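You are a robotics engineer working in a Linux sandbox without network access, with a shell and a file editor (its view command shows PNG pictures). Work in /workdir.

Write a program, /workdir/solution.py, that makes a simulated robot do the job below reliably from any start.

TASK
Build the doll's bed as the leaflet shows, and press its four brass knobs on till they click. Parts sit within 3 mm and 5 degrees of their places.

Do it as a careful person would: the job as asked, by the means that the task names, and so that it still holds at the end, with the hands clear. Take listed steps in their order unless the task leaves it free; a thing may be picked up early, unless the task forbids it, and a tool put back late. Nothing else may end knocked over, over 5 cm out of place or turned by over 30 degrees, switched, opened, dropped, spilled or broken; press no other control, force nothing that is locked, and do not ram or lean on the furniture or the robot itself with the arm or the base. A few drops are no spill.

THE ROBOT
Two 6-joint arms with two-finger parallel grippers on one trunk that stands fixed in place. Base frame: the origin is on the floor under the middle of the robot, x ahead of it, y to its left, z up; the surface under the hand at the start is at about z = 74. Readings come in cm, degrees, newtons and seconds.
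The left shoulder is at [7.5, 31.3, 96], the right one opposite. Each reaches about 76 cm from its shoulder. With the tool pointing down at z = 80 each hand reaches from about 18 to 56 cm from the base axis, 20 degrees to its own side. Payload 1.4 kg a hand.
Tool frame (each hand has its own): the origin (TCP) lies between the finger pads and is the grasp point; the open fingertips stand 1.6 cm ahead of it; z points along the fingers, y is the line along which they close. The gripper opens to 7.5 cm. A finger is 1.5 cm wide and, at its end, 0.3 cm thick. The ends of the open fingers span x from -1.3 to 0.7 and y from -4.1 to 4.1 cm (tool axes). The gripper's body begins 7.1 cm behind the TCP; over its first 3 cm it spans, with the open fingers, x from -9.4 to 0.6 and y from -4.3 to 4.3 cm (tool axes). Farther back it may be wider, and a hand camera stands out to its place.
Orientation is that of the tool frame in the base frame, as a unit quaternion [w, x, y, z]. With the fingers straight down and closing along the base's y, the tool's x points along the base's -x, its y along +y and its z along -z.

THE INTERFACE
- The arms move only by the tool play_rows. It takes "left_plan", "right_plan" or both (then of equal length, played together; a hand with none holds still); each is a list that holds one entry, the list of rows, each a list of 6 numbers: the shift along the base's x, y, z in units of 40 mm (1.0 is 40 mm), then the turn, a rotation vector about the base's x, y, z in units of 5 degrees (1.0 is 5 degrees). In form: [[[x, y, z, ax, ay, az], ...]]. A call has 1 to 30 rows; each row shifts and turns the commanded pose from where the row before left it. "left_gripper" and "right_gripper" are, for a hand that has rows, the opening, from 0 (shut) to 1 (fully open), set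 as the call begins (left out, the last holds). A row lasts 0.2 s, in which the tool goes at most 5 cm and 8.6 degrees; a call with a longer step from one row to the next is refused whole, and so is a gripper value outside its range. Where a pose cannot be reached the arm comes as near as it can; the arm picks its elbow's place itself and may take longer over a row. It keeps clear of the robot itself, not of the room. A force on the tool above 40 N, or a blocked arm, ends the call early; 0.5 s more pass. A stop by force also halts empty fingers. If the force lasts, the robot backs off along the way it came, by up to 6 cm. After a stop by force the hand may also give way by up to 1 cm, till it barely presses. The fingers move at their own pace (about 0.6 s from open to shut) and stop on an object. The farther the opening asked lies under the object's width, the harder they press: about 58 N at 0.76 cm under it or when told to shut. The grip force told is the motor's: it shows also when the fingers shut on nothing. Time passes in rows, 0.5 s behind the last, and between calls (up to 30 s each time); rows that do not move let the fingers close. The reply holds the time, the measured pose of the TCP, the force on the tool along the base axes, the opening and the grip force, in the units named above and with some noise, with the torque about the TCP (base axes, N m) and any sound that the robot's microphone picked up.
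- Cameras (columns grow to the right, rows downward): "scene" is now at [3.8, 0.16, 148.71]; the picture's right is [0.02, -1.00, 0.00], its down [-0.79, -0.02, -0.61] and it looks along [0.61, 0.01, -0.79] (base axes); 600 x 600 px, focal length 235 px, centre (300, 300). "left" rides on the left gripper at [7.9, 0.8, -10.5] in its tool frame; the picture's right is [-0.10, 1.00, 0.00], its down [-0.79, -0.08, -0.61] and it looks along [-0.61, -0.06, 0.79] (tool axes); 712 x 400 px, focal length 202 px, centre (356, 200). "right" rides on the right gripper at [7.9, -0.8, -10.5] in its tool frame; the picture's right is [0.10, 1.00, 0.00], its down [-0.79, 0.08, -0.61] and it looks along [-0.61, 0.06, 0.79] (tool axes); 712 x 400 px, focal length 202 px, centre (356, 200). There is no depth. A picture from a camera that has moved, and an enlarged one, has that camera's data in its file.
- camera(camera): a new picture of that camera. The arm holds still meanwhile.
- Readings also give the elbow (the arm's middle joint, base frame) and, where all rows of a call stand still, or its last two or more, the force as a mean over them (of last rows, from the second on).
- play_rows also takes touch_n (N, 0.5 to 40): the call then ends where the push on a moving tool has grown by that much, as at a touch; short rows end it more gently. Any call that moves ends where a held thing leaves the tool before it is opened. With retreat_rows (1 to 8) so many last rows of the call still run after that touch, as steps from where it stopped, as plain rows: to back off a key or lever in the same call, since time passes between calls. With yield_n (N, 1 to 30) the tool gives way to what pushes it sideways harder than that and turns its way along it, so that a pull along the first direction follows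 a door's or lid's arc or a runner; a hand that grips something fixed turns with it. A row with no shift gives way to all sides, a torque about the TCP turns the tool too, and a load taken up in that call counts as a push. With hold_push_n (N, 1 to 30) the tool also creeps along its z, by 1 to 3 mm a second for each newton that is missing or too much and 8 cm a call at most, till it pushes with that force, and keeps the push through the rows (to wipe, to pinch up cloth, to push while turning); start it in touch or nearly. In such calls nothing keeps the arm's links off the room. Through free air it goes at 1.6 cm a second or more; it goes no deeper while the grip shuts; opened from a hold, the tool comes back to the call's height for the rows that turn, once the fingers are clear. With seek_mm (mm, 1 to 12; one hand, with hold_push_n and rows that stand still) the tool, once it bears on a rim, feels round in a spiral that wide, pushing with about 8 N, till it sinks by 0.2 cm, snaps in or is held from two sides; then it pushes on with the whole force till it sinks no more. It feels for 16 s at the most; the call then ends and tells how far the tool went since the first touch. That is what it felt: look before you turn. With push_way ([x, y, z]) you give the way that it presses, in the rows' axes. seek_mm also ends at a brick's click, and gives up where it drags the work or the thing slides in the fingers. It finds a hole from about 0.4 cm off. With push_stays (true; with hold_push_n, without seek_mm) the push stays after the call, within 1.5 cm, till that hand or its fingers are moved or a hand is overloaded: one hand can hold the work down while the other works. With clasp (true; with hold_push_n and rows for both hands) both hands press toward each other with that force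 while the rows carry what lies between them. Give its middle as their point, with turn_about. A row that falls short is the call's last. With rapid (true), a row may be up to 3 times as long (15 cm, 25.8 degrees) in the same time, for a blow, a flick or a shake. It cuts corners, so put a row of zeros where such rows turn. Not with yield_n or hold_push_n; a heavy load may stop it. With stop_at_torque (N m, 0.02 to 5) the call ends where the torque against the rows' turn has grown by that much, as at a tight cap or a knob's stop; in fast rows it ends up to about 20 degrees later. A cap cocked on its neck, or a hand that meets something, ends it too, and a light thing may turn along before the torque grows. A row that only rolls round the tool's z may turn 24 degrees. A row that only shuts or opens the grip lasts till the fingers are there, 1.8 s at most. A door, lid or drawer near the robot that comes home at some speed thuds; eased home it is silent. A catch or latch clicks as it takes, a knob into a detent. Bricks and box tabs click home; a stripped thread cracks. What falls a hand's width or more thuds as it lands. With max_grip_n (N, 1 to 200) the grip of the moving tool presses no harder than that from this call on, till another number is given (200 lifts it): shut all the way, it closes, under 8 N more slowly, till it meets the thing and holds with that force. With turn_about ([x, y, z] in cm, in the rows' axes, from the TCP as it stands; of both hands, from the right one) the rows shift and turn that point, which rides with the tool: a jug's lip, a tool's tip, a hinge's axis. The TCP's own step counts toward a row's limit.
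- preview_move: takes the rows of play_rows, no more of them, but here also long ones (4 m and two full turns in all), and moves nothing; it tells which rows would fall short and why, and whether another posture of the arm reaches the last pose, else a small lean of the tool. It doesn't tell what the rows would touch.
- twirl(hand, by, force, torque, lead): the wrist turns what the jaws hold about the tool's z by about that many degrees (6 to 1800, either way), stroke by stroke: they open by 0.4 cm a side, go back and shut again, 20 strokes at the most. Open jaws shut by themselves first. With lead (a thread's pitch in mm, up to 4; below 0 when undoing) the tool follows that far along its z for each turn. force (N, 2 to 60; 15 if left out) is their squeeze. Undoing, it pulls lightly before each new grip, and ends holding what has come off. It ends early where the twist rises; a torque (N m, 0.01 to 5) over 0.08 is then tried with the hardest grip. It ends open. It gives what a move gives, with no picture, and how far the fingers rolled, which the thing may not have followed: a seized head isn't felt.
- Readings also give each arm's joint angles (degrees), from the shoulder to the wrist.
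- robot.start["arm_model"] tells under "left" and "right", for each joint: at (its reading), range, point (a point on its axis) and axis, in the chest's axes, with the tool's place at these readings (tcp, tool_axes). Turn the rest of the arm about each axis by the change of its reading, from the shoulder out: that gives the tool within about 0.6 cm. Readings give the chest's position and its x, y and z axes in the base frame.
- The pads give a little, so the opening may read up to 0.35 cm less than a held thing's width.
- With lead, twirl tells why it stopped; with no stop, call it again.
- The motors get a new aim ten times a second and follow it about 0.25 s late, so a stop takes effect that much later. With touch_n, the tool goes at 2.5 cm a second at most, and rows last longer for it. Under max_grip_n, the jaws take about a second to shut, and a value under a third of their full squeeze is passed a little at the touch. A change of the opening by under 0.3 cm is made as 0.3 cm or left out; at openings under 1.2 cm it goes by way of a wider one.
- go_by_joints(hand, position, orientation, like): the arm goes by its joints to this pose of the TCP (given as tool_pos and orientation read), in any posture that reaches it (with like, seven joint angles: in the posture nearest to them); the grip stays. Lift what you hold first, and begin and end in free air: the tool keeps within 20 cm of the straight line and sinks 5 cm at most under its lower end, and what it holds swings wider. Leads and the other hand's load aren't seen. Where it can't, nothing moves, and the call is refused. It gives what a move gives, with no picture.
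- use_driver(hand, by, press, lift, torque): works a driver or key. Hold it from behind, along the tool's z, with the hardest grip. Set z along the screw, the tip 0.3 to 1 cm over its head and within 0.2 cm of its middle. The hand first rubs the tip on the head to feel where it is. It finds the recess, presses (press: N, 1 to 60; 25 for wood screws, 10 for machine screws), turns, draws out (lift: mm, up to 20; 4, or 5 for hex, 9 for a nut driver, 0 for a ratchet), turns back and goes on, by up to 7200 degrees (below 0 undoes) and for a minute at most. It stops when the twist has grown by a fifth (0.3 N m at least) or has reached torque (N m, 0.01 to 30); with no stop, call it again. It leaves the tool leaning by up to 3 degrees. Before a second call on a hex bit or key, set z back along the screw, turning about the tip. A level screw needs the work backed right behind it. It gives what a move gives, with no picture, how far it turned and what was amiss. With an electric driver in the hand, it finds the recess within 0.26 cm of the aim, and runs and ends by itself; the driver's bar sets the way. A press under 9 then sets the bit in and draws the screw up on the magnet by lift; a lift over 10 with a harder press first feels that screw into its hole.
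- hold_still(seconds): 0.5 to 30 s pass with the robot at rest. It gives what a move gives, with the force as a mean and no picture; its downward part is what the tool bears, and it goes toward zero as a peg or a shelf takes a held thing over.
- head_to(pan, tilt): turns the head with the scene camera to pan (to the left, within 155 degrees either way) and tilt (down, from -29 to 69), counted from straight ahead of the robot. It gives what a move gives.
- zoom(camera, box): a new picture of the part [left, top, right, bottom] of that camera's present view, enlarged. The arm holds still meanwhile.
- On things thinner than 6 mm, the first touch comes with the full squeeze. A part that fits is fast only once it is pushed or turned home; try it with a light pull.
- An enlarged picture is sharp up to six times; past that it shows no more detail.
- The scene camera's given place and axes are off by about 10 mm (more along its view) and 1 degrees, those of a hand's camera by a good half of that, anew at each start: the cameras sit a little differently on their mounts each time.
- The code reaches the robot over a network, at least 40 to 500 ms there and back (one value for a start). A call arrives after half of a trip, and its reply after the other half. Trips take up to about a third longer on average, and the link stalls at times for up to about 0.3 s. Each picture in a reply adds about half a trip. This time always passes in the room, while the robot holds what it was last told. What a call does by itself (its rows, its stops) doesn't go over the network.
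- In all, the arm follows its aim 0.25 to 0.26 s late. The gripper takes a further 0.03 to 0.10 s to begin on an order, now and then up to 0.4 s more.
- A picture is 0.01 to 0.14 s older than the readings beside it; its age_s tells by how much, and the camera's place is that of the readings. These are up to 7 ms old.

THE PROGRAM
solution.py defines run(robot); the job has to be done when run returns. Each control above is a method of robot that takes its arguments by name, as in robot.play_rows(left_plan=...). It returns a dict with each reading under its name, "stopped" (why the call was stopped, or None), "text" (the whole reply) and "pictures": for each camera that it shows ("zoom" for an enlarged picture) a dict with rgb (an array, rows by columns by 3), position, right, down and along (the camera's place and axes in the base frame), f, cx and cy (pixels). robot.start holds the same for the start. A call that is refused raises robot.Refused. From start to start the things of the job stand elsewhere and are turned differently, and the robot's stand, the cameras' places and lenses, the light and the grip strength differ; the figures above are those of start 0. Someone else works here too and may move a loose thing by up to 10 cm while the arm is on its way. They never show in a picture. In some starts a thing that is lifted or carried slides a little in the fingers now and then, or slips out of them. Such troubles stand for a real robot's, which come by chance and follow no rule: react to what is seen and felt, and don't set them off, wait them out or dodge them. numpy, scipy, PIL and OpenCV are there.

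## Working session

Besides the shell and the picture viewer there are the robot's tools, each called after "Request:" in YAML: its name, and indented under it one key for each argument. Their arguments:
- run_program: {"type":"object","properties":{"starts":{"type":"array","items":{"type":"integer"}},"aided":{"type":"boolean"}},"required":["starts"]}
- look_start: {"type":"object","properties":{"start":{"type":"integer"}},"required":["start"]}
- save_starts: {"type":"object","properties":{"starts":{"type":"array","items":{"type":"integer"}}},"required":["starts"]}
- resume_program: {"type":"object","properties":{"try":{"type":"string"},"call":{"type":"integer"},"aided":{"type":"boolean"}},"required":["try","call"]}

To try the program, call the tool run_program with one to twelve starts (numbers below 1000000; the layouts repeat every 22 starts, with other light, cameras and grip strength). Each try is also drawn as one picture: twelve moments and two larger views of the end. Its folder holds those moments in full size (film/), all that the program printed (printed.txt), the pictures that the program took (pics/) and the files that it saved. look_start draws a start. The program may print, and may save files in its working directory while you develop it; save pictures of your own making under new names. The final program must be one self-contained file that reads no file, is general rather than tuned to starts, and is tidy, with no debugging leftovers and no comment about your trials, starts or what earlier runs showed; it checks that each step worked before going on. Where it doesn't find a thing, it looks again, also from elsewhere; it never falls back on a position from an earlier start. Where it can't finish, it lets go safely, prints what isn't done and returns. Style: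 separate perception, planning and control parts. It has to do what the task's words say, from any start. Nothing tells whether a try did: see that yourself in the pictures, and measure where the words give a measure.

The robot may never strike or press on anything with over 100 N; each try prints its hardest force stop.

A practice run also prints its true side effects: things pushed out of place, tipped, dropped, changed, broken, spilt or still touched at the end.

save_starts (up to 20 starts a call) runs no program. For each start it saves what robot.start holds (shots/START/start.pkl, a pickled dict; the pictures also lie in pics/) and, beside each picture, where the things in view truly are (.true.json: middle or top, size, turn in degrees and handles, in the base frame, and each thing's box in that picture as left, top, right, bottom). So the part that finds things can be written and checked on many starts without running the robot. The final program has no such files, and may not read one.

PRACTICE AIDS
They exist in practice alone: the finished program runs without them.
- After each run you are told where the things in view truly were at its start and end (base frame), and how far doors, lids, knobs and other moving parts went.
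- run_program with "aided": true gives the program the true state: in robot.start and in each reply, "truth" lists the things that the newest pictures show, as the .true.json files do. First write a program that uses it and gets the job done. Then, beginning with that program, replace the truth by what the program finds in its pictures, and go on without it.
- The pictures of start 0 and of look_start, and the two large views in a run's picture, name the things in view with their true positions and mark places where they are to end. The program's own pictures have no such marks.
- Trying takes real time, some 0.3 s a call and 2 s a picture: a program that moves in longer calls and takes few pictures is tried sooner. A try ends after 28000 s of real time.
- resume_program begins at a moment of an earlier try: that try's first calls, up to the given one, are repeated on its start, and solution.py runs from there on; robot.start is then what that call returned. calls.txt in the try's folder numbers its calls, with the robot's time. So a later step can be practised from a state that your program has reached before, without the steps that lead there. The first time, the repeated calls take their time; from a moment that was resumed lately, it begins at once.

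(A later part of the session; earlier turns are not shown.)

```bash
cd /workdir; cat src/e_world.py src/f_grasps.py
```

```text
# ======================================================================================
# Perception: the model of the world, kept up to date by looks
# ======================================================================================

class ArmModel:
    """Where one arm, its fingers and its camera truly stand."""

    def __init__(self, drive, picture):
        self.drive, self.side, self.linkage = drive, drive.side, drive.linkage
        self.calibration = Calibration(self.linkage)
        self.tool = Frame(self.linkage.pose(drive.q))
        self.camera = Frame(self.tool.pose.inv @ camera_pose(picture), self.tool)
        self.fingers = {s: Frame(Pose(), self.tool, solid) for s, solid in FINGER_SOLIDS.items()}
        self.links = {k: Frame(Pose(), None, solid) for k, solid in LINK_SCREENS.items()}
        self.bodies = [*self.fingers.values(), *self.links.values(),
                       *(Frame(Pose(), self.fingers[s], solid) for s, solid in FINGER_FEET.items()),
                       Frame(Pose(), self.tool, PALM), Frame(Pose(), self.tool, CAMERA_MOUNT)]
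        self.update()

    def update(self):
        self.q, self.opening = self.drive.q, self.drive.reading("width")
        places, axes = self.calibration.chain(self.q)
        self.tool.local = Pose(places[-1], axes[-1])
        for k, link in self.links.items():
            link.local = Pose(places[k], axes[k])
        for side, finger in self.fingers.items():
            finger.local = Pose((0, side * self.opening / 2, 0))

    def fit_camera(self, pictures):
        """Finds how the camera sits on the hand from the open fingers in its pictures."""
        views = [View(picture, self.camera) for picture in pictures]
        fit = Fit(views, self.fingers.values(), {self.camera: freedom(0.6, 0.4)}, spacing=5)
        fit.search()
        fit.refine((5, 3, 2))


class World:
    """The board, the parts, the arms and the cameras. Places count from the board as first seen."""

    BOARD_LEVEL = 74.9
    WORK_AREA = box(-25, 23, -56, 62, -1, 5)
    BED_DOUBT = on_table(0.15, 0.5)

    def __init__(self, link, drives):
        self.link = link
        self.start_pictures = link.readings["pictures"]
        self.arms = [ArmModel(drive, self.start_pictures[drive.side]) for drive in drives]
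        self.scene = Frame(camera_pose(self.start_pictures["scene"]))
        cameras = {"scene": self.scene, **{arm.side: arm.camera for arm in self.arms}}
        self.wide = {name: View(self.start_pictures[name], camera) for name, camera in cameras.items()}
        self.board = Frame(Pose(), None, SOLIDS["board"])
        self.bed = Frame(Pose())
        self.parts, self.holder, self.felt = [], None, {}

    def update(self):
        for arm in self.arms:
            arm.update()

    @property
    def things(self):
        return self.parts + [self.holder] * (self.holder is not None)

    @property
    def screens(self):
        return [body for arm in self.arms for body in arm.bodies]

    def loose(self, kind=None):
        return [part for part in self.parts if not part.built and kind in (None, part.kind)]

    def missing(self, kind):
        return COUNTS[kind] - sum(part.kind == kind for part in self.parts)

    def picture(self, name, points=None, most=6.0):
        """A camera's picture, enlarged as far as these points allow."""
        wide = self.wide[name]
        if points is not None and wide.shows(points, -60).any():
            pixels = np.clip(wide.project(points[wide.shows(points, -60)])[0], 0, wide.size)
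            share = max(np.max(np.ptp(pixels, axis=0) / wide.size), 1 / most)
            if share < 0.8:
                half = share * wide.size / 2
                middle = np.clip((pixels.min(0) + pixels.max(0)) / 2, half, wide.size - half)
                return self.link.picture(name, np.r_[middle - half, middle + half])
        return self.link.picture(name)

    def scene_view(self, points):
        return View(self.picture("scene", points), self.scene)

    def hand_view(self, arm, points=None):
        self.update()
        return View(self.picture(arm.side, points, most=3.5), arm.camera)

    def overview(self, wide):
        """The whole work area, put together from enlargements of the scene camera."""
        tiles = [self.picture("scene", self.board.pose(box(-25, 23, y, y + 43, -1, 5)))
                 for y in (-57, -19, 19)]
        return mosaic([wide] + tiles, self.scene)

    def first_survey(self):
        """Finds the board, fits the scene camera to it, and finds the parts."""
        wide = self.link.picture("scene")
        green = green_view(wide, self.scene)
        self.board.local = guess_board(green, self.BOARD_LEVEL)
        free = {self.board: on_table(1.5, 1.5), self.scene: freedom((0, 0, 1.2), 1.0)}
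        fit = Fit([green], [Frame(Pose(), self.board, SOLIDS["felt"])], free)
        fit.search()
        fit.refine((4, 3))
        view = self.overview(wide)
        if Fit([view], [self.board], free).refine((8, 5, 3)).quality() < 0.5:
            return False
        self.find_missing(view)
        for end in self.loose("tall end"):
            end.local = nearest_twin(end.kind, end.pose, self.board.pose)
        free = {thing: thing.doubt for thing in self.things}
        Fit([view], self.things + [self.board], {**free, self.scene: freedom(0.3, 0.2)}, self.screens).refine()
        return True

    def survey(self):
        """Checks all parts in an overview and looks for those that aren't where they were."""
        view = self.overview(self.link.picture("scene"))
        self.fit([view], suspects={self.bed: on_table(0.6, 2)})
        self.find_missing(view, every_way=True)

    def _finder(self, view):
        if view.camera not in self.felt:
            self.felt[view.camera] = felt_colour(view, self.board)
        return Finder(view, self.board, self.things + self.screens, self.felt[view.camera])

    def find_missing(self, view, every_way=False):
        """Looks through one view for the parts whose places aren't known."""
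        self.update()
        finder = self._finder(view)
        if not any(map(self.missing, COUNTS)) and self.holder:
            return
        low, high = self.WORK_AREA[0], self.WORK_AREA[-1]
        places = self.board.pose(np.mgrid[low[0]:high[0]:0.55, low[1]:high[1]:0.55, 0:1].reshape(3, -1).T)
        places = places[view.shows(places, -20)][:, :2]
        for usual in (True, False) if every_way else (True,):
            for kind in filter(self.missing, COUNTS):
                rolls = ROLLS[family(kind)][:1] if usual else ROLLS[family(kind)][1:2]
                if usual or kind != "knob":
                    self.parts += finder.find(kind, self.missing(kind), places, rolls)
        panels = [part.pose for part in self.parts if part.family == "panel" and part.pose.tilt < 20]
        if self.holder is None and len(panels) == 2:
            middle = (panels[0].p + panels[1].p) / 2
            self.holder = Part("holder", flat_pose(*middle[:2], self.board.pose.p[2], panels[0].yaw))
        for part in self.loose():
            if part.parent is None:
                part.doubt = looseness(part.kind, part.pose, self.board) * 0.15

    def fit(self, views, arm=None, suspects=None):
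        """Fits the model to new views. `suspects` are frames that may be off by more than usual.

        The arm's calibration learns from it, and loose parts that aren't there are struck off.
        """
        self.update()
        suspects = suspects or {}
        things = [t for t in self.things if t in suspects or any(
            view.shows(t.pose(t.solid.balls[:, :3])).any() for view in views)]
        free = {thing: thing.doubt for thing in things}
        free.update({self.bed: self.BED_DOUBT, self.scene: freedom(0.06, 0.04), **suspects})
        scene = self.scene.local
        if arm:
            free[arm.tool] = arm.calibration.doubt(arm.q)
        fit = Fit(views, things + [self.board], free, self.things + self.screens)
        if arm:
            fixed = [b for b in fit.bodies if not b.rides_on(arm.tool)]
            fit.search_for(arm.tool, fixed, [view for view in views if view.camera is arm.camera])
        for frame in suspects:
            fit.search_for(frame, [thing for thing in things if thing.rides_on(frame)])
        fit.refine((7, 4, 3))
        self.scene.local = scene
        if fit.quality() < 0.35:
            fit.undo()
        elif arm:
            slot = fit.slots[arm.tool]
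            arm.calibration.learn(arm.q, arm.tool.pose, fit.covariance[slot, slot])
        self.update()
        if fit.quality() >= 0.35:
            self.parts = [part for part in self.parts if part.parent is not None
                          or fit.seen(part) < 20 or fit.quality(part) > 0.33]
        return fit

    def look(self, arm, suspects=None, near=None, afar=None):
        """Fits the model to a hand's picture, and to enlargements about points from the hand and the head."""
        views = [self.hand_view(arm)]
        if near is not None:
            close = self.hand_view(arm, near)
            views += [close] * (close.f > 1.2 * views[0].f) + [self.scene_view(near if afar is None else afar)]
        return self.fit(views, arm, suspects)

    def inspect(self, part, arm):
        """Looks from a hand how a loose part lies; returns whether it is still there."""
        about = part.pose(box(*np.c_[part.solid.low - 2.5, part.solid.high + 2.5].ravel()))
        views = [self.hand_view(arm)]
        self.parts.remove(part)
        self.fit(views, arm)
        views += [self.hand_view(arm, about)] if part.kind == "knob" else []
        finder = self._finder(views[-1])
        merit, pose = max(finder.weigh(part.kind, part.pose), finder.identify(part.kind, part.pose), key=first)
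        if merit < 0.5:
            self.find_missing(views[0])
            return False
        part.local, leeway = pose, looseness(part.kind, pose, self.board)
        views += [self.scene_view(about)] if leeway[2].any() else []
        Fit(views, [part], {part: leeway}, self.things + self.screens, 5).refine((7, 4, 3))
        part.doubt = leeway * 0.15
        self.parts.append(part)
        return True

    def confirm(self, part, slot, arm):
        """Looks whether a part that was let go sits in its slot; if so, it joins the bed."""
        about = part.pose(box(*np.c_[part.solid.low - 2, part.solid.high + 2].ravel()))
        tilt = 6 if part.kind == "knob" else np.degrees(0.7 / part.solid.radius)
        part.place(part.pose, self.bed)
        leeway = on_table(0.3, 2) if part.family == "end" else freedom((0.15, 0.15, 0.5), (tilt, tilt, tilt / 3))
        fit = self.look(arm, {part: leeway, self.bed: on_table(0.2, 0.6)}, about)
        seat = nearest_twin(part.kind, slot.pose, part.pose)
        corners = box(*np.c_[part.solid.low, part.solid.high].ravel())
        off = np.abs((part.pose(corners) - seat(corners)) @ seat.R).max(0)
        if fit.quality(part) < 0.4 or np.any(off > SEATED[part.kind]):
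            part.place(part.pose)
            if fit.quality(part) < 0.4:
                self.parts.remove(part)
            return False
        part.place(flat_pose(*part.pose.p[:2], seat.p[2], part.pose.yaw) if part.kind != "knob" else seat, self.bed)
        if part.family == "end":
            part.place(nearest_twin(part.kind, part.pose, slot.pose), self.bed)
        elif part.kind == "rail":
            part.place(nearest_twin(part.kind, part.pose, slot.pose), self.bed)
        part.built, part.doubt, slot.part = True, on_table(0.05, 0.25), part
        if part.kind == "knob":
            part.doubt = freedom((0.04, 0.04, 0.2), 0)
        return True


# ======================================================================================
# Planning: grasps, and the places of the parts in the bed
# ======================================================================================

class Grasp:
    """The tool's pose in a part's frame, and the part's width between the fingers.

    In a rough grasp the tool comes to another pose, `approach`, and the part turns as it is gripped.
    """

    def __init__(self, local, width, cost, approach=None, span=None):
        self.local, self.width, self.cost, self.rough = local, width, cost, approach is not None
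        self.approach, self.span = approach or local, span or width


def leaning(lean, yaw=0):
    """Tool axes that point down; a lean above zero lowers the camera's side."""
    return rot(EZ, yaw) @ rot(EY, 180 - lean)


def pinch(point, R, pad=(-0.3, 0, 0.5)):
    """The tool pose that brings a spot between the pads to a point."""
    return Pose(point - R @ pad, R)


def bar_grasps(section, alongs, leans, foot, reach, yaws=(0,)):
    """Grasps from above on a bar along x; the fingers end `foot` over its underside."""
    y0, y1, z0 = section
    for along, lean, yaw in itertools.product(alongs, leans, yaws):
        tool = pinch(np.array([along, (y0 + y1) / 2, 0]), leaning(lean, yaw), (-0.2, 0, 0.9))
        z, front, back = FINGER_CUTS[:3, :3].T
        lowest = tool(np.c_[np.r_[front, back], np.zeros(6), np.r_[z, z]])[:, 2].min()
        yield Grasp(tool.shifted(EZ * (z0 + foot - lowest)), y1 - y0, (lean / 45) ** 2 + (along / reach) ** 2)


def nearest_roll(kind, pose):
    return max(ROLLS[family(kind)], key=lambda roll: pose.R[2] @ rot(EX, roll)[2])


def grasps_of(kind, roll=0):
    """The grasps on a part; for slats and rails, those from the side that lies on top."""
    solid, leans = SOLIDS[kind], (-30, -15, 0, 15, 30, 42)
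    if kind in ("slat", "rail"):
        lying = Pose(R=rot(EX, roll))
        corners = lying(solid.corners)
        section = corners[:, 1].min(), corners[:, 1].max(), corners[:, 2].min()
        alongs = (0, -2, 2, -3.6, 3.6) if kind == "slat" else (0, -2.4, 2.4, -5, 5, -7.2, 7.2)
        foot = 0.8 if np.ptp(corners[:, 2]) > 2.5 else 0.35
        upright = bar_grasps(section, alongs, leans, foot, solid.high[0] / 2, (0, 180) if roll % 180 else (0,))
        return [Grasp(lying.inv @ grasp.local, grasp.width, grasp.cost) for grasp in upright]
    if kind == "knob":
        return [Grasp(pinch(np.zeros(3), leaning(lean), (-0.1, 0, 1.0)), 2.2, 0.3 * (lean / 90) ** 2)
                for lean in range(-180, 180, 15)]
    if family(kind) == "panel":
        shoulder, top, _ = PANELS[kind]
        return [Grasp(pinch(np.array([x, 0, shoulder + (top - shoulder) * np.sqrt(1 - (x / 6.6) ** 2) - 1.0]),
                            leaning(lean)), 0.6, (lean / 60) ** 2 + (x / 6) ** 2)
                for x in (0, -2, 2, -4, 4) for lean in (-45, -30, -15, 0, 15, 30, 42, 52, 62, 72, 82)]
    post = np.array([-8.5, 0, POST_TOP[kind.split()[0]] - 1.4])
    return [*bar_grasps((-0.6, 0.6, 3.2), (0, 2.5), leans, 1.4, 6),
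            *(Grasp(pinch(post, leaning(lean, yaw)), 2.2, 1 + (lean / 45) ** 2)
              for yaw in (0, 90, 180, 270) for lean in (-60, -45, -30, -15, 0, 15, 30, 45, 60))]


def rough_grasps(kind, roll):
    """Grasps askew, for parts that lie too far off or too close to something for a square one."""
    grasps = []
    if kind == "knob":
        for twist, lean in itertools.product((30, 60, 90, 120, 150, 210, 240, 270, 300, 330), (-15, 0, 15, 30)):
            tool = pinch(KNOB_BULK / 2, leaning(90) @ rot(EZ, twist) @ rot(EY, -lean), (-0.1, 0, 1.05))
            grasps.append(Grasp(tool, 2.8, 3 + (lean / 45) ** 2, tool, 3.2))
    elif kind in ("slat", "rail"):
        up = rot(EX, roll)[2]
        for grasp, (twist, slant) in itertools.product(grasps_of(kind, roll), (
                (0, 10), (0, -10), (0, 20), (0, -20), (20, 0), (-20, 0), (35, 0), (-35, 0), (35, 10), (-35, 10),
                (35, -10), (-35, -10))):
            tool = grasp.local.turned(rot(up, twist) @ rot(EX, slant), grasp.local((-0.2, 0, 0.9)))
            span = grasp.width + abs(twist) / 14
            grasps.append(Grasp(grasp.local, grasp.width, grasp.cost + 1 + abs(twist) / 12 + abs(slant) / 6,
                                tool.shifted(up * abs(slant) * span * 0.006), span))
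    return grasps


def pressing_grasps():
    """Deep grasps on an upright knob; at a slight lean the push goes through the wrist."""
    return [Grasp(pinch(np.zeros(3), leaning(lean), (-0.3, 0, 0.5)), 2.2, ((lean - 10) / 12) ** 2)
            for lean in (0, 5, 10, 15, 20, 27, 35)]


def symmetries(kind):
    """Turns under which a part looks the same, each with a cost; the tall end best keeps its facing."""
    return [(Pose(R=rot(EZ, yaw)), 4.0 * (kind == "tall end" and yaw > 0))
            for yaw in range(0, 360, 15 if kind == "knob" else 180)]


def nearest_twin(kind, pose, to):
    """The pose among a part's symmetric ones that is turned least from another."""
    if kind == "knob":
        swing = cross(to.R[:, 2], pose.R[:, 2])
        angle = np.degrees(np.arctan2(norm(swing), to.R[:, 2] @ pose.R[:, 2]))
        return Pose(pose.p, rot(unit(swing), angle) @ to.R)
    return min((pose @ turn for turn, _ in symmetries(kind)), key=lambda twin: twin.gap_to(to)[1])


def spanning(a, b):
    """The level pose midway between two points, with x from the first to the second."""
    return flat_pose(*(a + b) / 2, np.degrees(np.arctan2(b[1] - a[1], b[0] - a[0])))


class Slot:
    """One place in the bed; its pose follows from the parts that carry it."""

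    def __init__(self, name, kind, supports, rule):
        self.name, self.kind, self.supports, self.rule = name, kind, supports, rule
        self.part = None

    @property
    def pose(self):
        return self.rule(*(s.pose if s.part is None else s.part.pose for s in self.supports))


def bed_slots(site):
    """The slots in the leaflet's order, for a bed about a site whose y points to the tall end."""
    def on(pose, *point):
        return pose @ Pose(point)

    tall = Slot("tall end", "tall end", [], lambda: on(site, 0, END_SPACING / 2, 0))
    short = Slot("short end", "short end", [tall], lambda end: on(end, 0, -END_SPACING, 0))
    ends = {"tall": tall, "short": short}
    rails = [Slot(f"{side} rail", "rail", [short, tall],
                  lambda a, b, x=x: spanning(a((x, 0, RAIL_Z)), b((x, 0, RAIL_Z))))
             for side, x in (("far", RAIL_X), ("near", -RAIL_X))]
    slats = [Slot(f"slat {k + 3}", "slat", rails[::-1],
                  lambda a, b, x=k * SLAT_PITCH: spanning(a((x, 0, SLAT_Z - RAIL_Z)), b((x, 0, SLAT_Z - RAIL_Z))))
             for k in (2, -2, 1, -1, 0)]
    panels = [Slot(f"{name} panel", f"{name} panel", [end], lambda end: on(end, 0, 0, BAR_TOP))
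              for name, end in ends.items()]
    knobs = [Slot(f"{side} knob of the {name} end", "knob", [end],
                  lambda end, x=x, z=POST_TOP[name] + KNOB_MIDDLE: on(end, x, 0, z))
             for side, x in (("far", PEG_X), ("near", -PEG_X)) for name, end in ends.items()]
    return [tall, short] + rails + slats + panels + knobs


# Height over its seat at which a part enters its joint, and over which it comes clear of the bed.
ENTRY = {"tall end": 0.0, "short end": 0.0, "rail": 1.5, "slat": 1.2, "knob": PEG_HEIGHT,
         "tall panel": POST_TOP["tall"] - BAR_TOP, "short panel": POST_TOP["short"] - BAR_TOP}
HOVER = {kind: height + (3.2 if kind == "rail" else 2.2) for kind, height in ENTRY.items()}

# How far the corners of a part that counts as seated may be off, along its axes.
SEATED = {"tall end": (1.0, 1.0, 0.3), "short end": (0.28, 0.13, 0.3), "rail": (0.3, 0.35, 0.4),
          "slat": (0.3, 0.3, 0.4), "knob": (0.45, 0.45, 0.75), **dict.fromkeys(PANELS, (0.4, 0.45, 0.4))}
```

```bash
cd /workdir; cat src/g_plan.py src/h_drive.py
```

```text
# ======================================================================================
# Planning: reach, clearance, routes and the order of moves
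# ======================================================================================

class Carry:
    """One pick and put: the tool's pose at the pick, and the part's pose when let go."""

    def __init__(self, part, arm, grasp, pick, release, cost):
        self.part, self.arm, self.grasp, self.pick, self.release = part, arm, grasp, pick, release
        self.cost, self.settled = cost, None


def cheapest(carries):
    return min((carry for carry in carries if carry), key=lambda carry: carry.cost, default=None)


def gap_between(part, bodies):
    balls = part.solid.balls
    return (box_gaps(part.pose(balls[:, :3]), bodies) - balls[:, 3]).min()


def stacked(poses):
    return np.array([pose.p for pose in poses]), np.array([pose.R for pose in poses])


def chained(a, b):
    """Each pose of one stack chained with each of another."""
    return (a[0][..., None, :] + np.einsum("...ij,nj->...ni", a[1], b[0]), a[1][..., None, :, :] @ b[1])


class Planner:
    LIFT, PRESS_LIFT = 5.0, 2.8
    PLAY = 0.55
    JOINT_MARGIN = np.array([4, 4, 15, 4, 4, 4])
    TRANSIT_GAP = 2.2

    def __init__(self, world):
        self.world = world
        behind = BOARD_HALF[0] + 2
        keep_out = screen((behind, 70, -25, 25, -1, 8), (behind + 2, 70, -25, 25, -1, 27),
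                          (behind + 2, 70, -80, 80, -1, 4), (-60, 70, -100, -70, -1, 100))
        self.fixtures = [Frame(Pose(), world.board, keep_out),
                         Frame(Pose(), None, screen(*(np.transpose(b).ravel() for b in TRUNK_BOXES)))]
        self.slots = []

    def obstacles(self, *without):
        return [thing for thing in self.world.things if thing not in without] + self.fixtures

    def ghosts(self, slots):
        """The parts that the bed still lacks, as bodies in their places."""
        return [Frame(slot.pose, None, SOLIDS[slot.kind]) for slot in slots if slot.part is None]

    def _gaps(self, centres, radii, obstacles, floor):
        """Least distance of each set of balls from the obstacles and from what they stand on."""
        flat = centres.reshape(-1, 3)
        low, high = flat.min(0), flat.max(0)
        near = [body for body in obstacles if norm(np.clip(middle := body.pose(body.solid.centre), low, high) - middle)
                < body.solid.radius + 10]
        gaps = box_gaps(centres, near)
        if floor:
            table = centres[..., 2] - self.world.board.pose.p[2] + BOARD_THICK
            gaps = np.minimum(gaps, np.minimum(table, box_gaps(centres, [self.world.board])) + 0.15)
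        return (gaps - radii).min(-1)

    def clearance(self, arm, q, opening, obstacles, load=None, floor=True):
        """Least gap of the arm at these readings; its bulkier parts count as larger than they are."""
        places, axes = arm.calibration.chain(q)
        hand = gripper_balls(opening)
        hand[:, 3] += 0.5 * (hand[:, 2] < -4.5)
        if load is not None:
            hand = np.vstack([hand, np.c_[load.local(load.solid.balls[:, :3]), load.solid.balls[:, 3]]])
        sets = [(places[-1], axes[-1], hand)] + [(places[k], axes[k], balls + (0, 0, 0, 1))
                                                 for k, balls in LINK_BALLS.items()]
        centres = np.concatenate([p[..., None, :] + balls[:, :3] @ np.swapaxes(R, -1, -2) for p, R, balls in sets], -2)
        return self._gaps(centres, np.concatenate([balls[:, 3] for *_, balls in sets]), obstacles, floor)

    def _strain(self, arm, q):
        room = np.minimum(q - arm.linkage.low, arm.linkage.high - q) - self.JOINT_MARGIN
        room = np.nan_to_num(room, nan=-1).min(-1)
        return np.where(room > 0, ramp(room, 14, 0), np.inf)

    def rate(self, arm, p, R, opening, rise, obstacles=None):
        """Cost of coming down by `rise` to each tool pose; without obstacles, a quick estimate."""
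        cost = np.full(p.shape[:-1], np.inf)
        corners = box(-0.5, 0.6, -opening / 2, opening / 2, TIP_Z, TIP_Z)[::2]
        corners = np.vstack([corners, box(-9.8, 0.6, -4.9, 4.9, -5.4, -5.4)[::2], (12, 0, -10.5)])
        lowest = p[..., 2] + (R[..., 2, :] @ corners.T).min(-1)
        pick = (lowest > floor_at(self.world.board, p[..., 0], p[..., 1]) - 0.9 * (obstacles is not None)) & (R[..., 2, 2] < 0.3)
        p, R = p[pick], R[pick]
        qs = [arm.calibration.solve(p + EZ * rise * share, R) for share in (0, 1)]
        own = np.maximum(*(self._strain(arm, q) for q in qs))
        own += ramp(np.linalg.norm(p - arm.linkage.base, axis=1), 40, 70)
        within = np.isfinite(own)
        if obstacles is not None and within.any():
            low, high = (q[within] for q in qs)
            gap = self.clearance(arm, np.array([low, (2 * low + high) / 3, high]), opening, obstacles).min(0)
            own[within] += np.where(gap > 0.2, 2 * ramp(gap, 0.55, 0.2), np.inf)
        cost[pick] = own
        return cost

    def options(self, arm, kind, grasps, poses, rise, obstacles=None, picking=False):
        """For each pose of a part and each grasp: the least cost, and the symmetry that gives it."""
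        turns, extra = zip(*symmetries(kind))
        p, R = chained(chained(stacked(poses), stacked(turns)),
                       stacked([grasp.approach if picking else grasp.local for grasp in grasps]))
        widths = np.array([grasp.span if picking else grasp.width for grasp in grasps])
        cost = np.zeros(p.shape[:-1])
        for width in set(widths):
            same = widths == width
            cost[..., same] = self.rate(arm, p[:, :, same], R[:, :, same], width + 2 * self.PLAY, rise, obstacles)
        cost += np.array(extra)[:, None]
        return cost.min(1), cost.argmin(1)

    def picks(self, part, arm, grasps, obstacles, rise=LIFT):
        """The grasps that can take a part as it lies, each with its cost and tool pose, best first."""
        if not grasps:
            return []
        cost, turn = self.options(arm, part.kind, grasps, [part.pose], rise, obstacles, picking=True)
        turns = symmetries(part.kind)
        return sorted(((c + grasp.cost, grasp, part.pose @ turns[k][0] @ grasp.approach)
                       for c, k, grasp in zip(cost[0], turn[0], grasps) if np.isfinite(c)), key=first)

    def _carry(self, part, arm, picks, pose, rise, obstacles):
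        if not picks:
            return None
        put, turn = self.options(arm, part.kind, [grasp for _, grasp, _ in picks], [pose], rise, obstacles)
        k = np.argmin(total := put[0] + [cost for cost, _, _ in picks])
        release = pose @ symmetries(part.kind)[turn[0, k]][0]
        return Carry(part, arm, *picks[k][1:], release, total[k]) if np.isfinite(total[k]) else None

    @staticmethod
    def _grasps(part, rough):
        return (rough_grasps if rough else grasps_of)(part.kind, nearest_roll(part.kind, part.pose))

    def direct(self, part, slot, rough=False, ghosts=(), exact=True):
        """The cheapest way of taking a part to its slot in one grip, or None."""
        if rough and part.kind == "knob":
            return None
        grasps = self._grasps(part, rough)
        at_pick, at_put = (self.obstacles(*w) + list(ghosts) if exact else None for w in ((), (part,)))
        return cheapest(self._carry(part, arm, self.picks(part, arm, grasps, at_pick), slot.pose,
                                    HOVER[part.kind], at_put) for arm in self.world.arms)

    def press(self, knob, ghosts=()):
        """The best grasp from above on a knob that stands on its peg, or None."""
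        found = [Carry(knob, arm, grasp, tool, knob.pose, cost) for arm in self.world.arms for cost, grasp, tool
                 in self.picks(knob, arm, pressing_grasps(), self.obstacles() + list(ghosts), self.PRESS_LIFT)[:1]]
        return cheapest(found)

    def room_before(self, kind):
        """What the bed takes up on the felt by the time that parts of a kind have their turn."""
        if family(kind) in ("end", "rail"):
            return self.ghosts(self.slots[:{"tall end": 0, "short end": 1, "rail": 2}[kind]])
        middle = self.slots[0].pose.toward(self.slots[1].pose, 0.5)
        return [Frame(middle, None, screen((-9.6, 9.6, -16.1, 16.1, 0, 7.5)))] + self.ghosts(self.slots[:2])

    def _spots(self, part, obstacles, count=300):
        """Free places on the felt, each as the pose of letting go, the pose after, and a cost."""
        random, board, solid = np.random.default_rng(0), self.world.board.pose, part.solid
        roll = nearest_roll(part.kind, part.pose)
        if part.kind == "knob":
            rolls, count = [(90, 90)], count // 2
        elif part.family == "end" or roll == 0:
            rolls = [(0, 0)]
        else:
            rolls = [(roll - 58 * np.sign(roll), roll - 90 * np.sign(roll)), (roll, roll)]
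        tries = count * (60 if part.kind == "rail" else 15)
        middles = board(np.c_[random.uniform(2 - BOARD_HALF, BOARD_HALF - (7, 2), (tries, 2)), np.zeros(tries)])
        yaws = random.uniform(0, 360, tries)
        lying = resting(part.kind, rot(EX, rolls[0][1]), 0, 0, 0)
        spread = lying(solid.balls[:, :3]) @ np.swapaxes(spin(2, yaws), 1, 2)
        borne = middles[:, None] + spread * (0.7 if part.kind in ("slat", "rail") else 1)
        inside = np.all(np.abs(board.inv(borne)[..., :2]) < BOARD_HALF - 2, (1, 2))
        gaps = np.zeros(tries)
        gaps[inside] = (box_gaps((middles[:, None] + spread)[inside], obstacles) - solid.balls[:, 3]).min(1)
        spots = []
        for k in np.flatnonzero(gaps > (3.5 if len(rolls) > 1 else 1.8))[:count]:
            poses = [resting(part.kind, rot(EZ, yaws[k]) @ rot(EX, angle), *middles[k])
                     for angle in rolls[k % len(rolls)]]
            spots.append((*poses, 1.5 * ramp(gaps[k], 6, 1.8)))
        return spots

    def park(self, part, slot, rough=False, for_long=False):
        """A carry to a free place from which the part goes best to its slot, or None."""
        arms, kind = self.world.arms, part.kind
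        picks = [self.picks(part, arm, self._grasps(part, rough), self.obstacles()) for arm in arms]
        bed = self.room_before(kind) if for_long else []
        spots = self._spots(part, self.obstacles(part) + bed) if any(picks) and part.family != "panel" else []
        if not spots:
            return None
        release, settled, crowding = zip(*spots)
        earlier = self.ghosts(self.slots[:self.slots.index(slot)])
        fixed = [thing for thing in self.obstacles() if getattr(thing, "built", True)] + earlier
        seated = Part(kind, slot.pose)
        puts = [self.picks(seated, arm, grasps_of(kind), fixed, HOVER[kind]) for arm in arms]

        def legs(ends, poses):
            cost = np.full((len(arms), len(poses)), np.inf)
            for k, (arm, own) in enumerate(zip(arms, ends)):
                if own:
                    before, grasps, _ = zip(*own[:14])
                    cost[k] = (self.options(arm, kind, grasps, poses, self.LIFT)[0] + before).min(1)
            return cost

        there, onward = legs(picks, release), legs(puts, settled)
        handy = self.world.board.pose.p[0] - 10, 0
        detour = np.array([12 + norm(pose.p[:2] - handy) / 5 + abs(nearest_roll(kind, pose)) / 15 * (kind != "knob")
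                           for pose in settled])
        estimate, best = there.min(0) + np.minimum(onward.min(0), detour) + crowding, None
        for k in np.argsort(estimate)[:40]:
            if estimate[k] >= (best.cost - 0.7 if best else np.inf):
                break
            a, b = there[:, k].argmin(), onward[:, k].argmin()
            carry = self._carry(part, arms[a], picks[a][:30], release[k], self.LIFT, self.obstacles(part))
            if carry:
                after = Part(kind, settled[k])
                again = self.picks(after, arms[b], [grasp for _, grasp, _ in puts[b]],
                                   self.obstacles(part) + earlier + [after])
                ahead = {grasp: cost - grasp.cost for cost, grasp, _ in puts[b]}
                carry.settled = settled[k]
                carry.cost += min([detour[k]] + [cost + ahead[grasp] for cost, grasp, _ in again]) + crowding[k]
                best = cheapest((best, carry))
        return best

    def put_aside(self, part, arm):
        """A carry that takes a held part to a free place on the felt."""
        grasp, obstacles = Grasp(part.local.inv, arm.opening, 0), self.obstacles(part)
        spots = self._spots(part, obstacles + self.room_before(part.kind))
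        cost, turn = self.options(arm, part.kind, [grasp], [spot[0] for spot in spots], self.LIFT, obstacles)
        k = np.argmin(cost[:, 0] + [spot[2] for spot in spots])
        carry = Carry(part, arm, grasp, None, spots[k][0] @ symmetries(part.kind)[turn[k, 0]][0], cost[k, 0])
        carry.settled = spots[k][1]
        return carry

    def next_carry(self, parts, slot, for_long=False):
        """The best next move toward filling a slot with one of these parts, or None."""
        best = None
        for parking, rough, extra in ((False, False, 0), (True, False, 2), (False, True, 2), (True, True, 5)):
            if best and best.cost < extra + 3 or for_long and not parking:
                continue
            carry = cheapest(self.park(part, slot, rough, for_long) if parking else self.direct(part, slot, rough)
                             for part in parts)
            if carry:
                carry.cost += 2 * parking
            best = cheapest((best, carry))
        return best

    def in_the_way(self, part):
        """Whether a loose part lies in the bed's room, or so near that it couldn't be taken later."""
        room = self.room_before(part.kind)
        gap = gap_between(part, room)
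        if part.family in ("panel", "holder") or gap > 12:
            return False
        if gap < (4 if part.family == "end" else 1.2):
            return True
        later = [slot for slot in self.slots if slot.kind == part.kind][0]
        before, grasps = self.ghosts(self.slots[:self.slots.index(later)]), self._grasps(part, False)
        now, then = (min([9] + [pick[0] for arm in self.world.arms
                                for pick in self.picks(part, arm, grasps, self.fixtures + bed)[:1]])
                     for bed in ([], before))
        return then > now + 3 or then == 9

    def choose_site(self):
        """Lays the bed along the board's near edge, where it takes the fewest moves to build."""
        board, ranked = self.world.board.pose, []
        for y in np.arange(-26, 26.1, 1.5):
            self.slots = bed_slots(board @ Pose((10.4 - BOARD_HALF[0], y, 0)))
            if max(abs(slot.pose.p[1]) for slot in self.slots[:2]) < 40:
                ranked.append((self._site_cost(), self.slots))
        ranked.sort(key=first)
        best = (np.inf, ranked[0][1])
        for cost, self.slots in ranked:
            if cost < best[0]:
                best = min(best, (cost + self._reach_cost(), self.slots), key=first)
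        self.slots = best[1]

    def _site_cost(self):
        cost = 0.0
        for thing in self.world.things:
            weight = {"rail": 8, "end": 0, "panel": 100, "holder": 100}.get(thing.family, 4)
            if weight:
                gap = gap_between(thing, self.room_before(thing.kind))
                cost += weight * ramp(gap, 3.0 if weight == 100 else 6.0, 1.2)
            slots = [slot for slot in self.slots if slot.kind == thing.kind]
            if slots and thing.family not in ("knob", "panel"):
                carry = self.direct(thing, slots[-1], exact=False)
                cost += min(carry.cost if carry else np.inf, 6)
        return cost

    def _reach_cost(self):
        """The cost of the steps that leave no choice: the far rail, the panels and the far knobs."""
        ends, rail = self.ghosts(self.slots[:2]), Part("rail", self.slots[2].pose)
        costs = [min([60] + [pick[0] for arm in self.world.arms for pick in
                             self.picks(rail, arm, grasps_of("rail"), ends + self.fixtures, HOVER["rail"])[:1]])]
        things, self.world.parts = self.world.parts, self.world.loose("tall panel") + self.world.loose("short panel")
        for slot in self.slots[9:11]:
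            for panel in self.world.loose(slot.kind):
                carry = self.direct(panel, slot, ghosts=ends)
                costs.append(carry.cost if carry else 15 if slot.kind == "tall panel" else 60)
                self.world.parts = [part for part in self.world.parts if part is not panel]
        for slot in self.slots[11:13]:
            carry = self.press(Part("knob", slot.pose), ends)
            costs.append(1.5 * carry.cost if carry else 60)
        self.world.parts = things
        return sum(costs)

    def vantage(self, arm, pose, opening, load=None):
        """Joint angles at or near a tool pose, with room for the errors that only a look takes away."""
        offsets = np.mgrid[-3:3.1:1.5, -3:3.1:1.5, 0:4.1:2].reshape(3, -1).T
        offsets = offsets[np.argsort(np.linalg.norm(offsets, axis=1))]
        q = arm.calibration.solve(pose.p + offsets * np.array([1, 0.5])[:, None, None], pose.R + 0 * offsets[..., None])
        within = np.all(arm.linkage.room(q) > 2, 0)
        if not within.any():
            return q[0, 0]
        gaps, midway = self.clearance(arm, q[:, within], opening, self.obstacles(load), load)
        merit = np.minimum(gaps, self.TRANSIT_GAP + 0.3) - 0.15 * np.linalg.norm(offsets[within], axis=1)
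        return q[0, within][np.argmax(merit - 5 * (midway < min(gaps[0], 1.0) - 0.1))]

    def route(self, arm, goal, opening, load=None):
        """Joint waypoints from where the arm is to a goal, clear of everything; or None."""
        others = [body for other in self.world.arms if other is not arm for body in other.bodies]
        obstacles, start = self.obstacles(load) + others, arm.q
        ends = self.clearance(arm, np.array([start, goal]), opening, obstacles, load)
        tools = [arm.calibration.pose(q) for q in (start, goal)]

        def raised(q, tool):
            upward = [arm.calibration.solve(tool.p + EZ * rise, tool.R) for rise in (4, 9, 15, 22)]
            upward = [[node] for node in upward if arm.linkage.room(node) > 3]
            tipped = [nodes + [(nodes or [q])[0] - (0, angle, 0, 0, 0, 0)]
                      for nodes in [[]] + upward[:2] for angle in (12, 24, 36)]
            return [[q] + nodes for nodes in [[]] + upward + tipped]

        def shortfall(a, b):
            key = a.tobytes() + b.tobytes()
            if key not in checked:
                qs = np.linspace(a, b, int(np.abs(b - a).max() / 2) + 2)
                places = arm.calibration.chain(qs)[0][-1]
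                needed = np.min([gap - 0.15 + 0.25 * np.maximum(np.linalg.norm(places - tool.p, axis=1) - 4, 0)
                                 for gap, tool in zip(ends, tools)], 0)
                checked[key] = np.max(np.minimum(needed, self.TRANSIT_GAP)
                                      - self.clearance(arm, qs, opening, obstacles, load))
            return checked[key]

        checked, paths = {}, []
        for a, b in itertools.product(raised(start, tools[0]), raised(goal, tools[1])):
            paths += [a + b[::-1], a + [rest_joints(arm)] + b[::-1]]
        paths.sort(key=lambda path: np.sum(np.linalg.norm(np.diff(path, axis=0) * (1, 1, 1, .6, .5, .3), axis=1) + 5))
        for allowed in (0.0, 0.7):
            for path in paths:
                legs = sorted(zip(path, path[1:]), key=lambda leg: np.abs(leg[1] - leg[0]).max())
                if all(shortfall(a, b) <= allowed for a, b in legs):
                    return path[1:]
        return None


def rest_joints(arm):
    """Drawn back and up, so that the scene camera sees the whole board."""
    return np.array([5 * np.sign(arm.linkage.base[1]), -35, 85, 75, 0, 0.0])


# ======================================================================================
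# Control: driving the soft joints
# ======================================================================================

class Link:
    """The connection to the robot; keeps the newest readings."""

    def __init__(self, robot):
        self.robot, self.readings = robot, dict(robot.start)

    def call(self, name, **arguments):
        reply = getattr(self.robot, name)(**arguments)
        self.readings = {**self.readings, **reply}
        return reply

    def picture(self, camera, box=None):
        if box is None:
            return self.call("camera", camera=camera)["pictures"][camera]
        return self.call("zoom", camera=camera, box=[int(v) for v in box])["pictures"]["zoom"]


def eased(rows):
    """Shares of a way, one for each row, that begin and end slowly."""
    return (1 - np.cos(np.linspace(0, np.pi, max(1, int(np.ceil(rows))) + 1)[1:])) / 2


class Drive:
    """Moves one arm along joint paths.

    A joint moves only when its aim leads it by more than its friction, so the aim runs ahead by
    that much and is put back on the joint at the end, which keeps it from creeping on. The leads
    are corrected by what each move falls short.
    """

    FRICTION = np.array([0.5, 1.6, 1.08, 1.35, 1.15, 0.92])
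    DROOP = np.array([0, -0.2, -0.15, 0, 0, 0])
    SCATTER = np.array([0.1, 0.15, 0.24, 0.2, 0.13, 0.11])
    STIFFNESS = np.array([80, 80, 80, 10, 10, 10])  # N m per radian
    ROW_SHIFT, ROW_TURN = 4.6, 8.0

    def __init__(self, link, side):
        self.link, self.side = link, side
        self.linkage = Linkage(link.readings["arm_model"][side], link.readings["chest position"])
        self.aim = self.q
        self.lead = {1: self.DROOP + self.FRICTION, -1: self.DROOP - self.FRICTION}

    def reading(self, name):
        return self.link.readings[f"{self.side}_{name}"]

    @property
    def centre(self):
        return (self.lead[1] + self.lead[-1]) / 2

    @property
    def q(self):
        """Joint angles, sharpened by the finer reading of the tool's pose."""
        q = self.linkage.from_reading(self.reading("joint angles"))
        w, x, y, z = self.reading("orientation")
        read = Pose(self.reading("tool_pos"), Rotation.from_quat([x, y, z, w]).as_matrix())
        noise = np.r_[np.full(3, 0.012), np.full(3, 0.0009), np.full(6, 0.04)]
        rows = np.vstack([self.linkage.jacobian(q), np.eye(6)]) / noise[:, None]
        miss = np.r_[self.linkage.pose(q).twist_to(read), np.zeros(6)] / noise
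        return q + np.linalg.lstsq(rows, miss, rcond=None)[0]

    def anchor(self, q):
        """Sets the aim outright, in free air."""
        pose = self.linkage.pose(q)
        x, y, z, w = Rotation.from_matrix(pose.R).as_quat().tolist()
        self.link.call("go_by_joints", hand=self.side, position=pose.p.tolist(), orientation=[w, x, y, z])
        self.aim = np.array(q, float)

    def _rows_needed(self, a, b):
        shift, turn = self.linkage.pose(a).gap_to(self.linkage.pose(b))
        return max(shift / self.ROW_SHIFT, turn / self.ROW_TURN, np.abs(b - a).max() / 12)

    def play(self, aims, opening=None):
        """Plays joint aims as rows; returns the reply."""
        chain, options = [self.aim], {}
        for aim in np.clip(aims, self.linkage.low + 0.3, self.linkage.high - 0.3):
            count = max(1, int(np.ceil(self._rows_needed(chain[-1], aim))))
            chain.extend(np.linspace(chain[-1], aim, count + 1)[1:])
        poses = [self.linkage.pose(aim) for aim in chain]
        twists = np.array([a.twist_to(b) for a, b in zip(poses, poses[1:])])
        rows = np.c_[twists[:, :3] / 4, np.degrees(twists[:, 3:]) / 5]
        if opening is not None:
            options[f"{self.side}_gripper"] = float(np.clip(opening / FULL_OPENING, 0, 1))
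        for begin in range(0, len(rows), 30):
            part = rows[begin:begin + 30]
            reply = self.link.call("play_rows", **{f"{self.side}_plan": [part.tolist()]}, **options)
            self.aim = chain[begin + len(part)]
            if reply["stopped"]:
                break
        return reply

    def grip(self, opening):
        return self.play([self.aim], opening)

    def follow(self, path, opening=None, wait=0):
        """Goes through joint angles, one set for each row, after `wait` rows at rest."""
        turning = self.q
        aims, ways = [turning + self.centre] * wait, np.zeros(6)
        for q in path:
            moving = np.abs(q - turning) > 0.03
            ways, turning = np.where(moving, np.sign(q - turning), ways), np.where(moving, q, turning)
            aims.append(q + np.select([ways > 0, ways < 0], [self.lead[1], self.lead[-1]], self.centre))
        reply = self.play(aims + aims[-1:] + [path[-1] + self.centre], opening)
        if not reply["stopped"]:
            self._adapt(ways, path[-1] - self.q)
        return reply

    def _adapt(self, ways, short):
        for way, lead in self.lead.items():
            gain = np.select([ways == way, ways == -way], [0.45, 0.15], 0)
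            usual = self.DROOP + way * self.FRICTION
            self.lead[way] = np.clip(lead + gain * np.clip(short, -0.6, 0.6), usual - 1, usual + 1)

    def travel(self, waypoints, opening=None, wait=0):
        """Goes straight, by the joints, from waypoint to waypoint."""
        legs = zip([self.q] + waypoints, waypoints)
        path = [a + share * (b - a) for a, b in legs for share in eased(self._rows_needed(a, b) / 0.62)]
        return self.follow(path, opening, wait)

    def bearing_down(self, q, newtons):
        """How far the aims have to lead for the tool to push straight down with a force."""
        torque = np.degrees(self.linkage.jacobian(q)[2]) / 100 * -newtons
        return np.degrees(torque / self.STIFFNESS)
```

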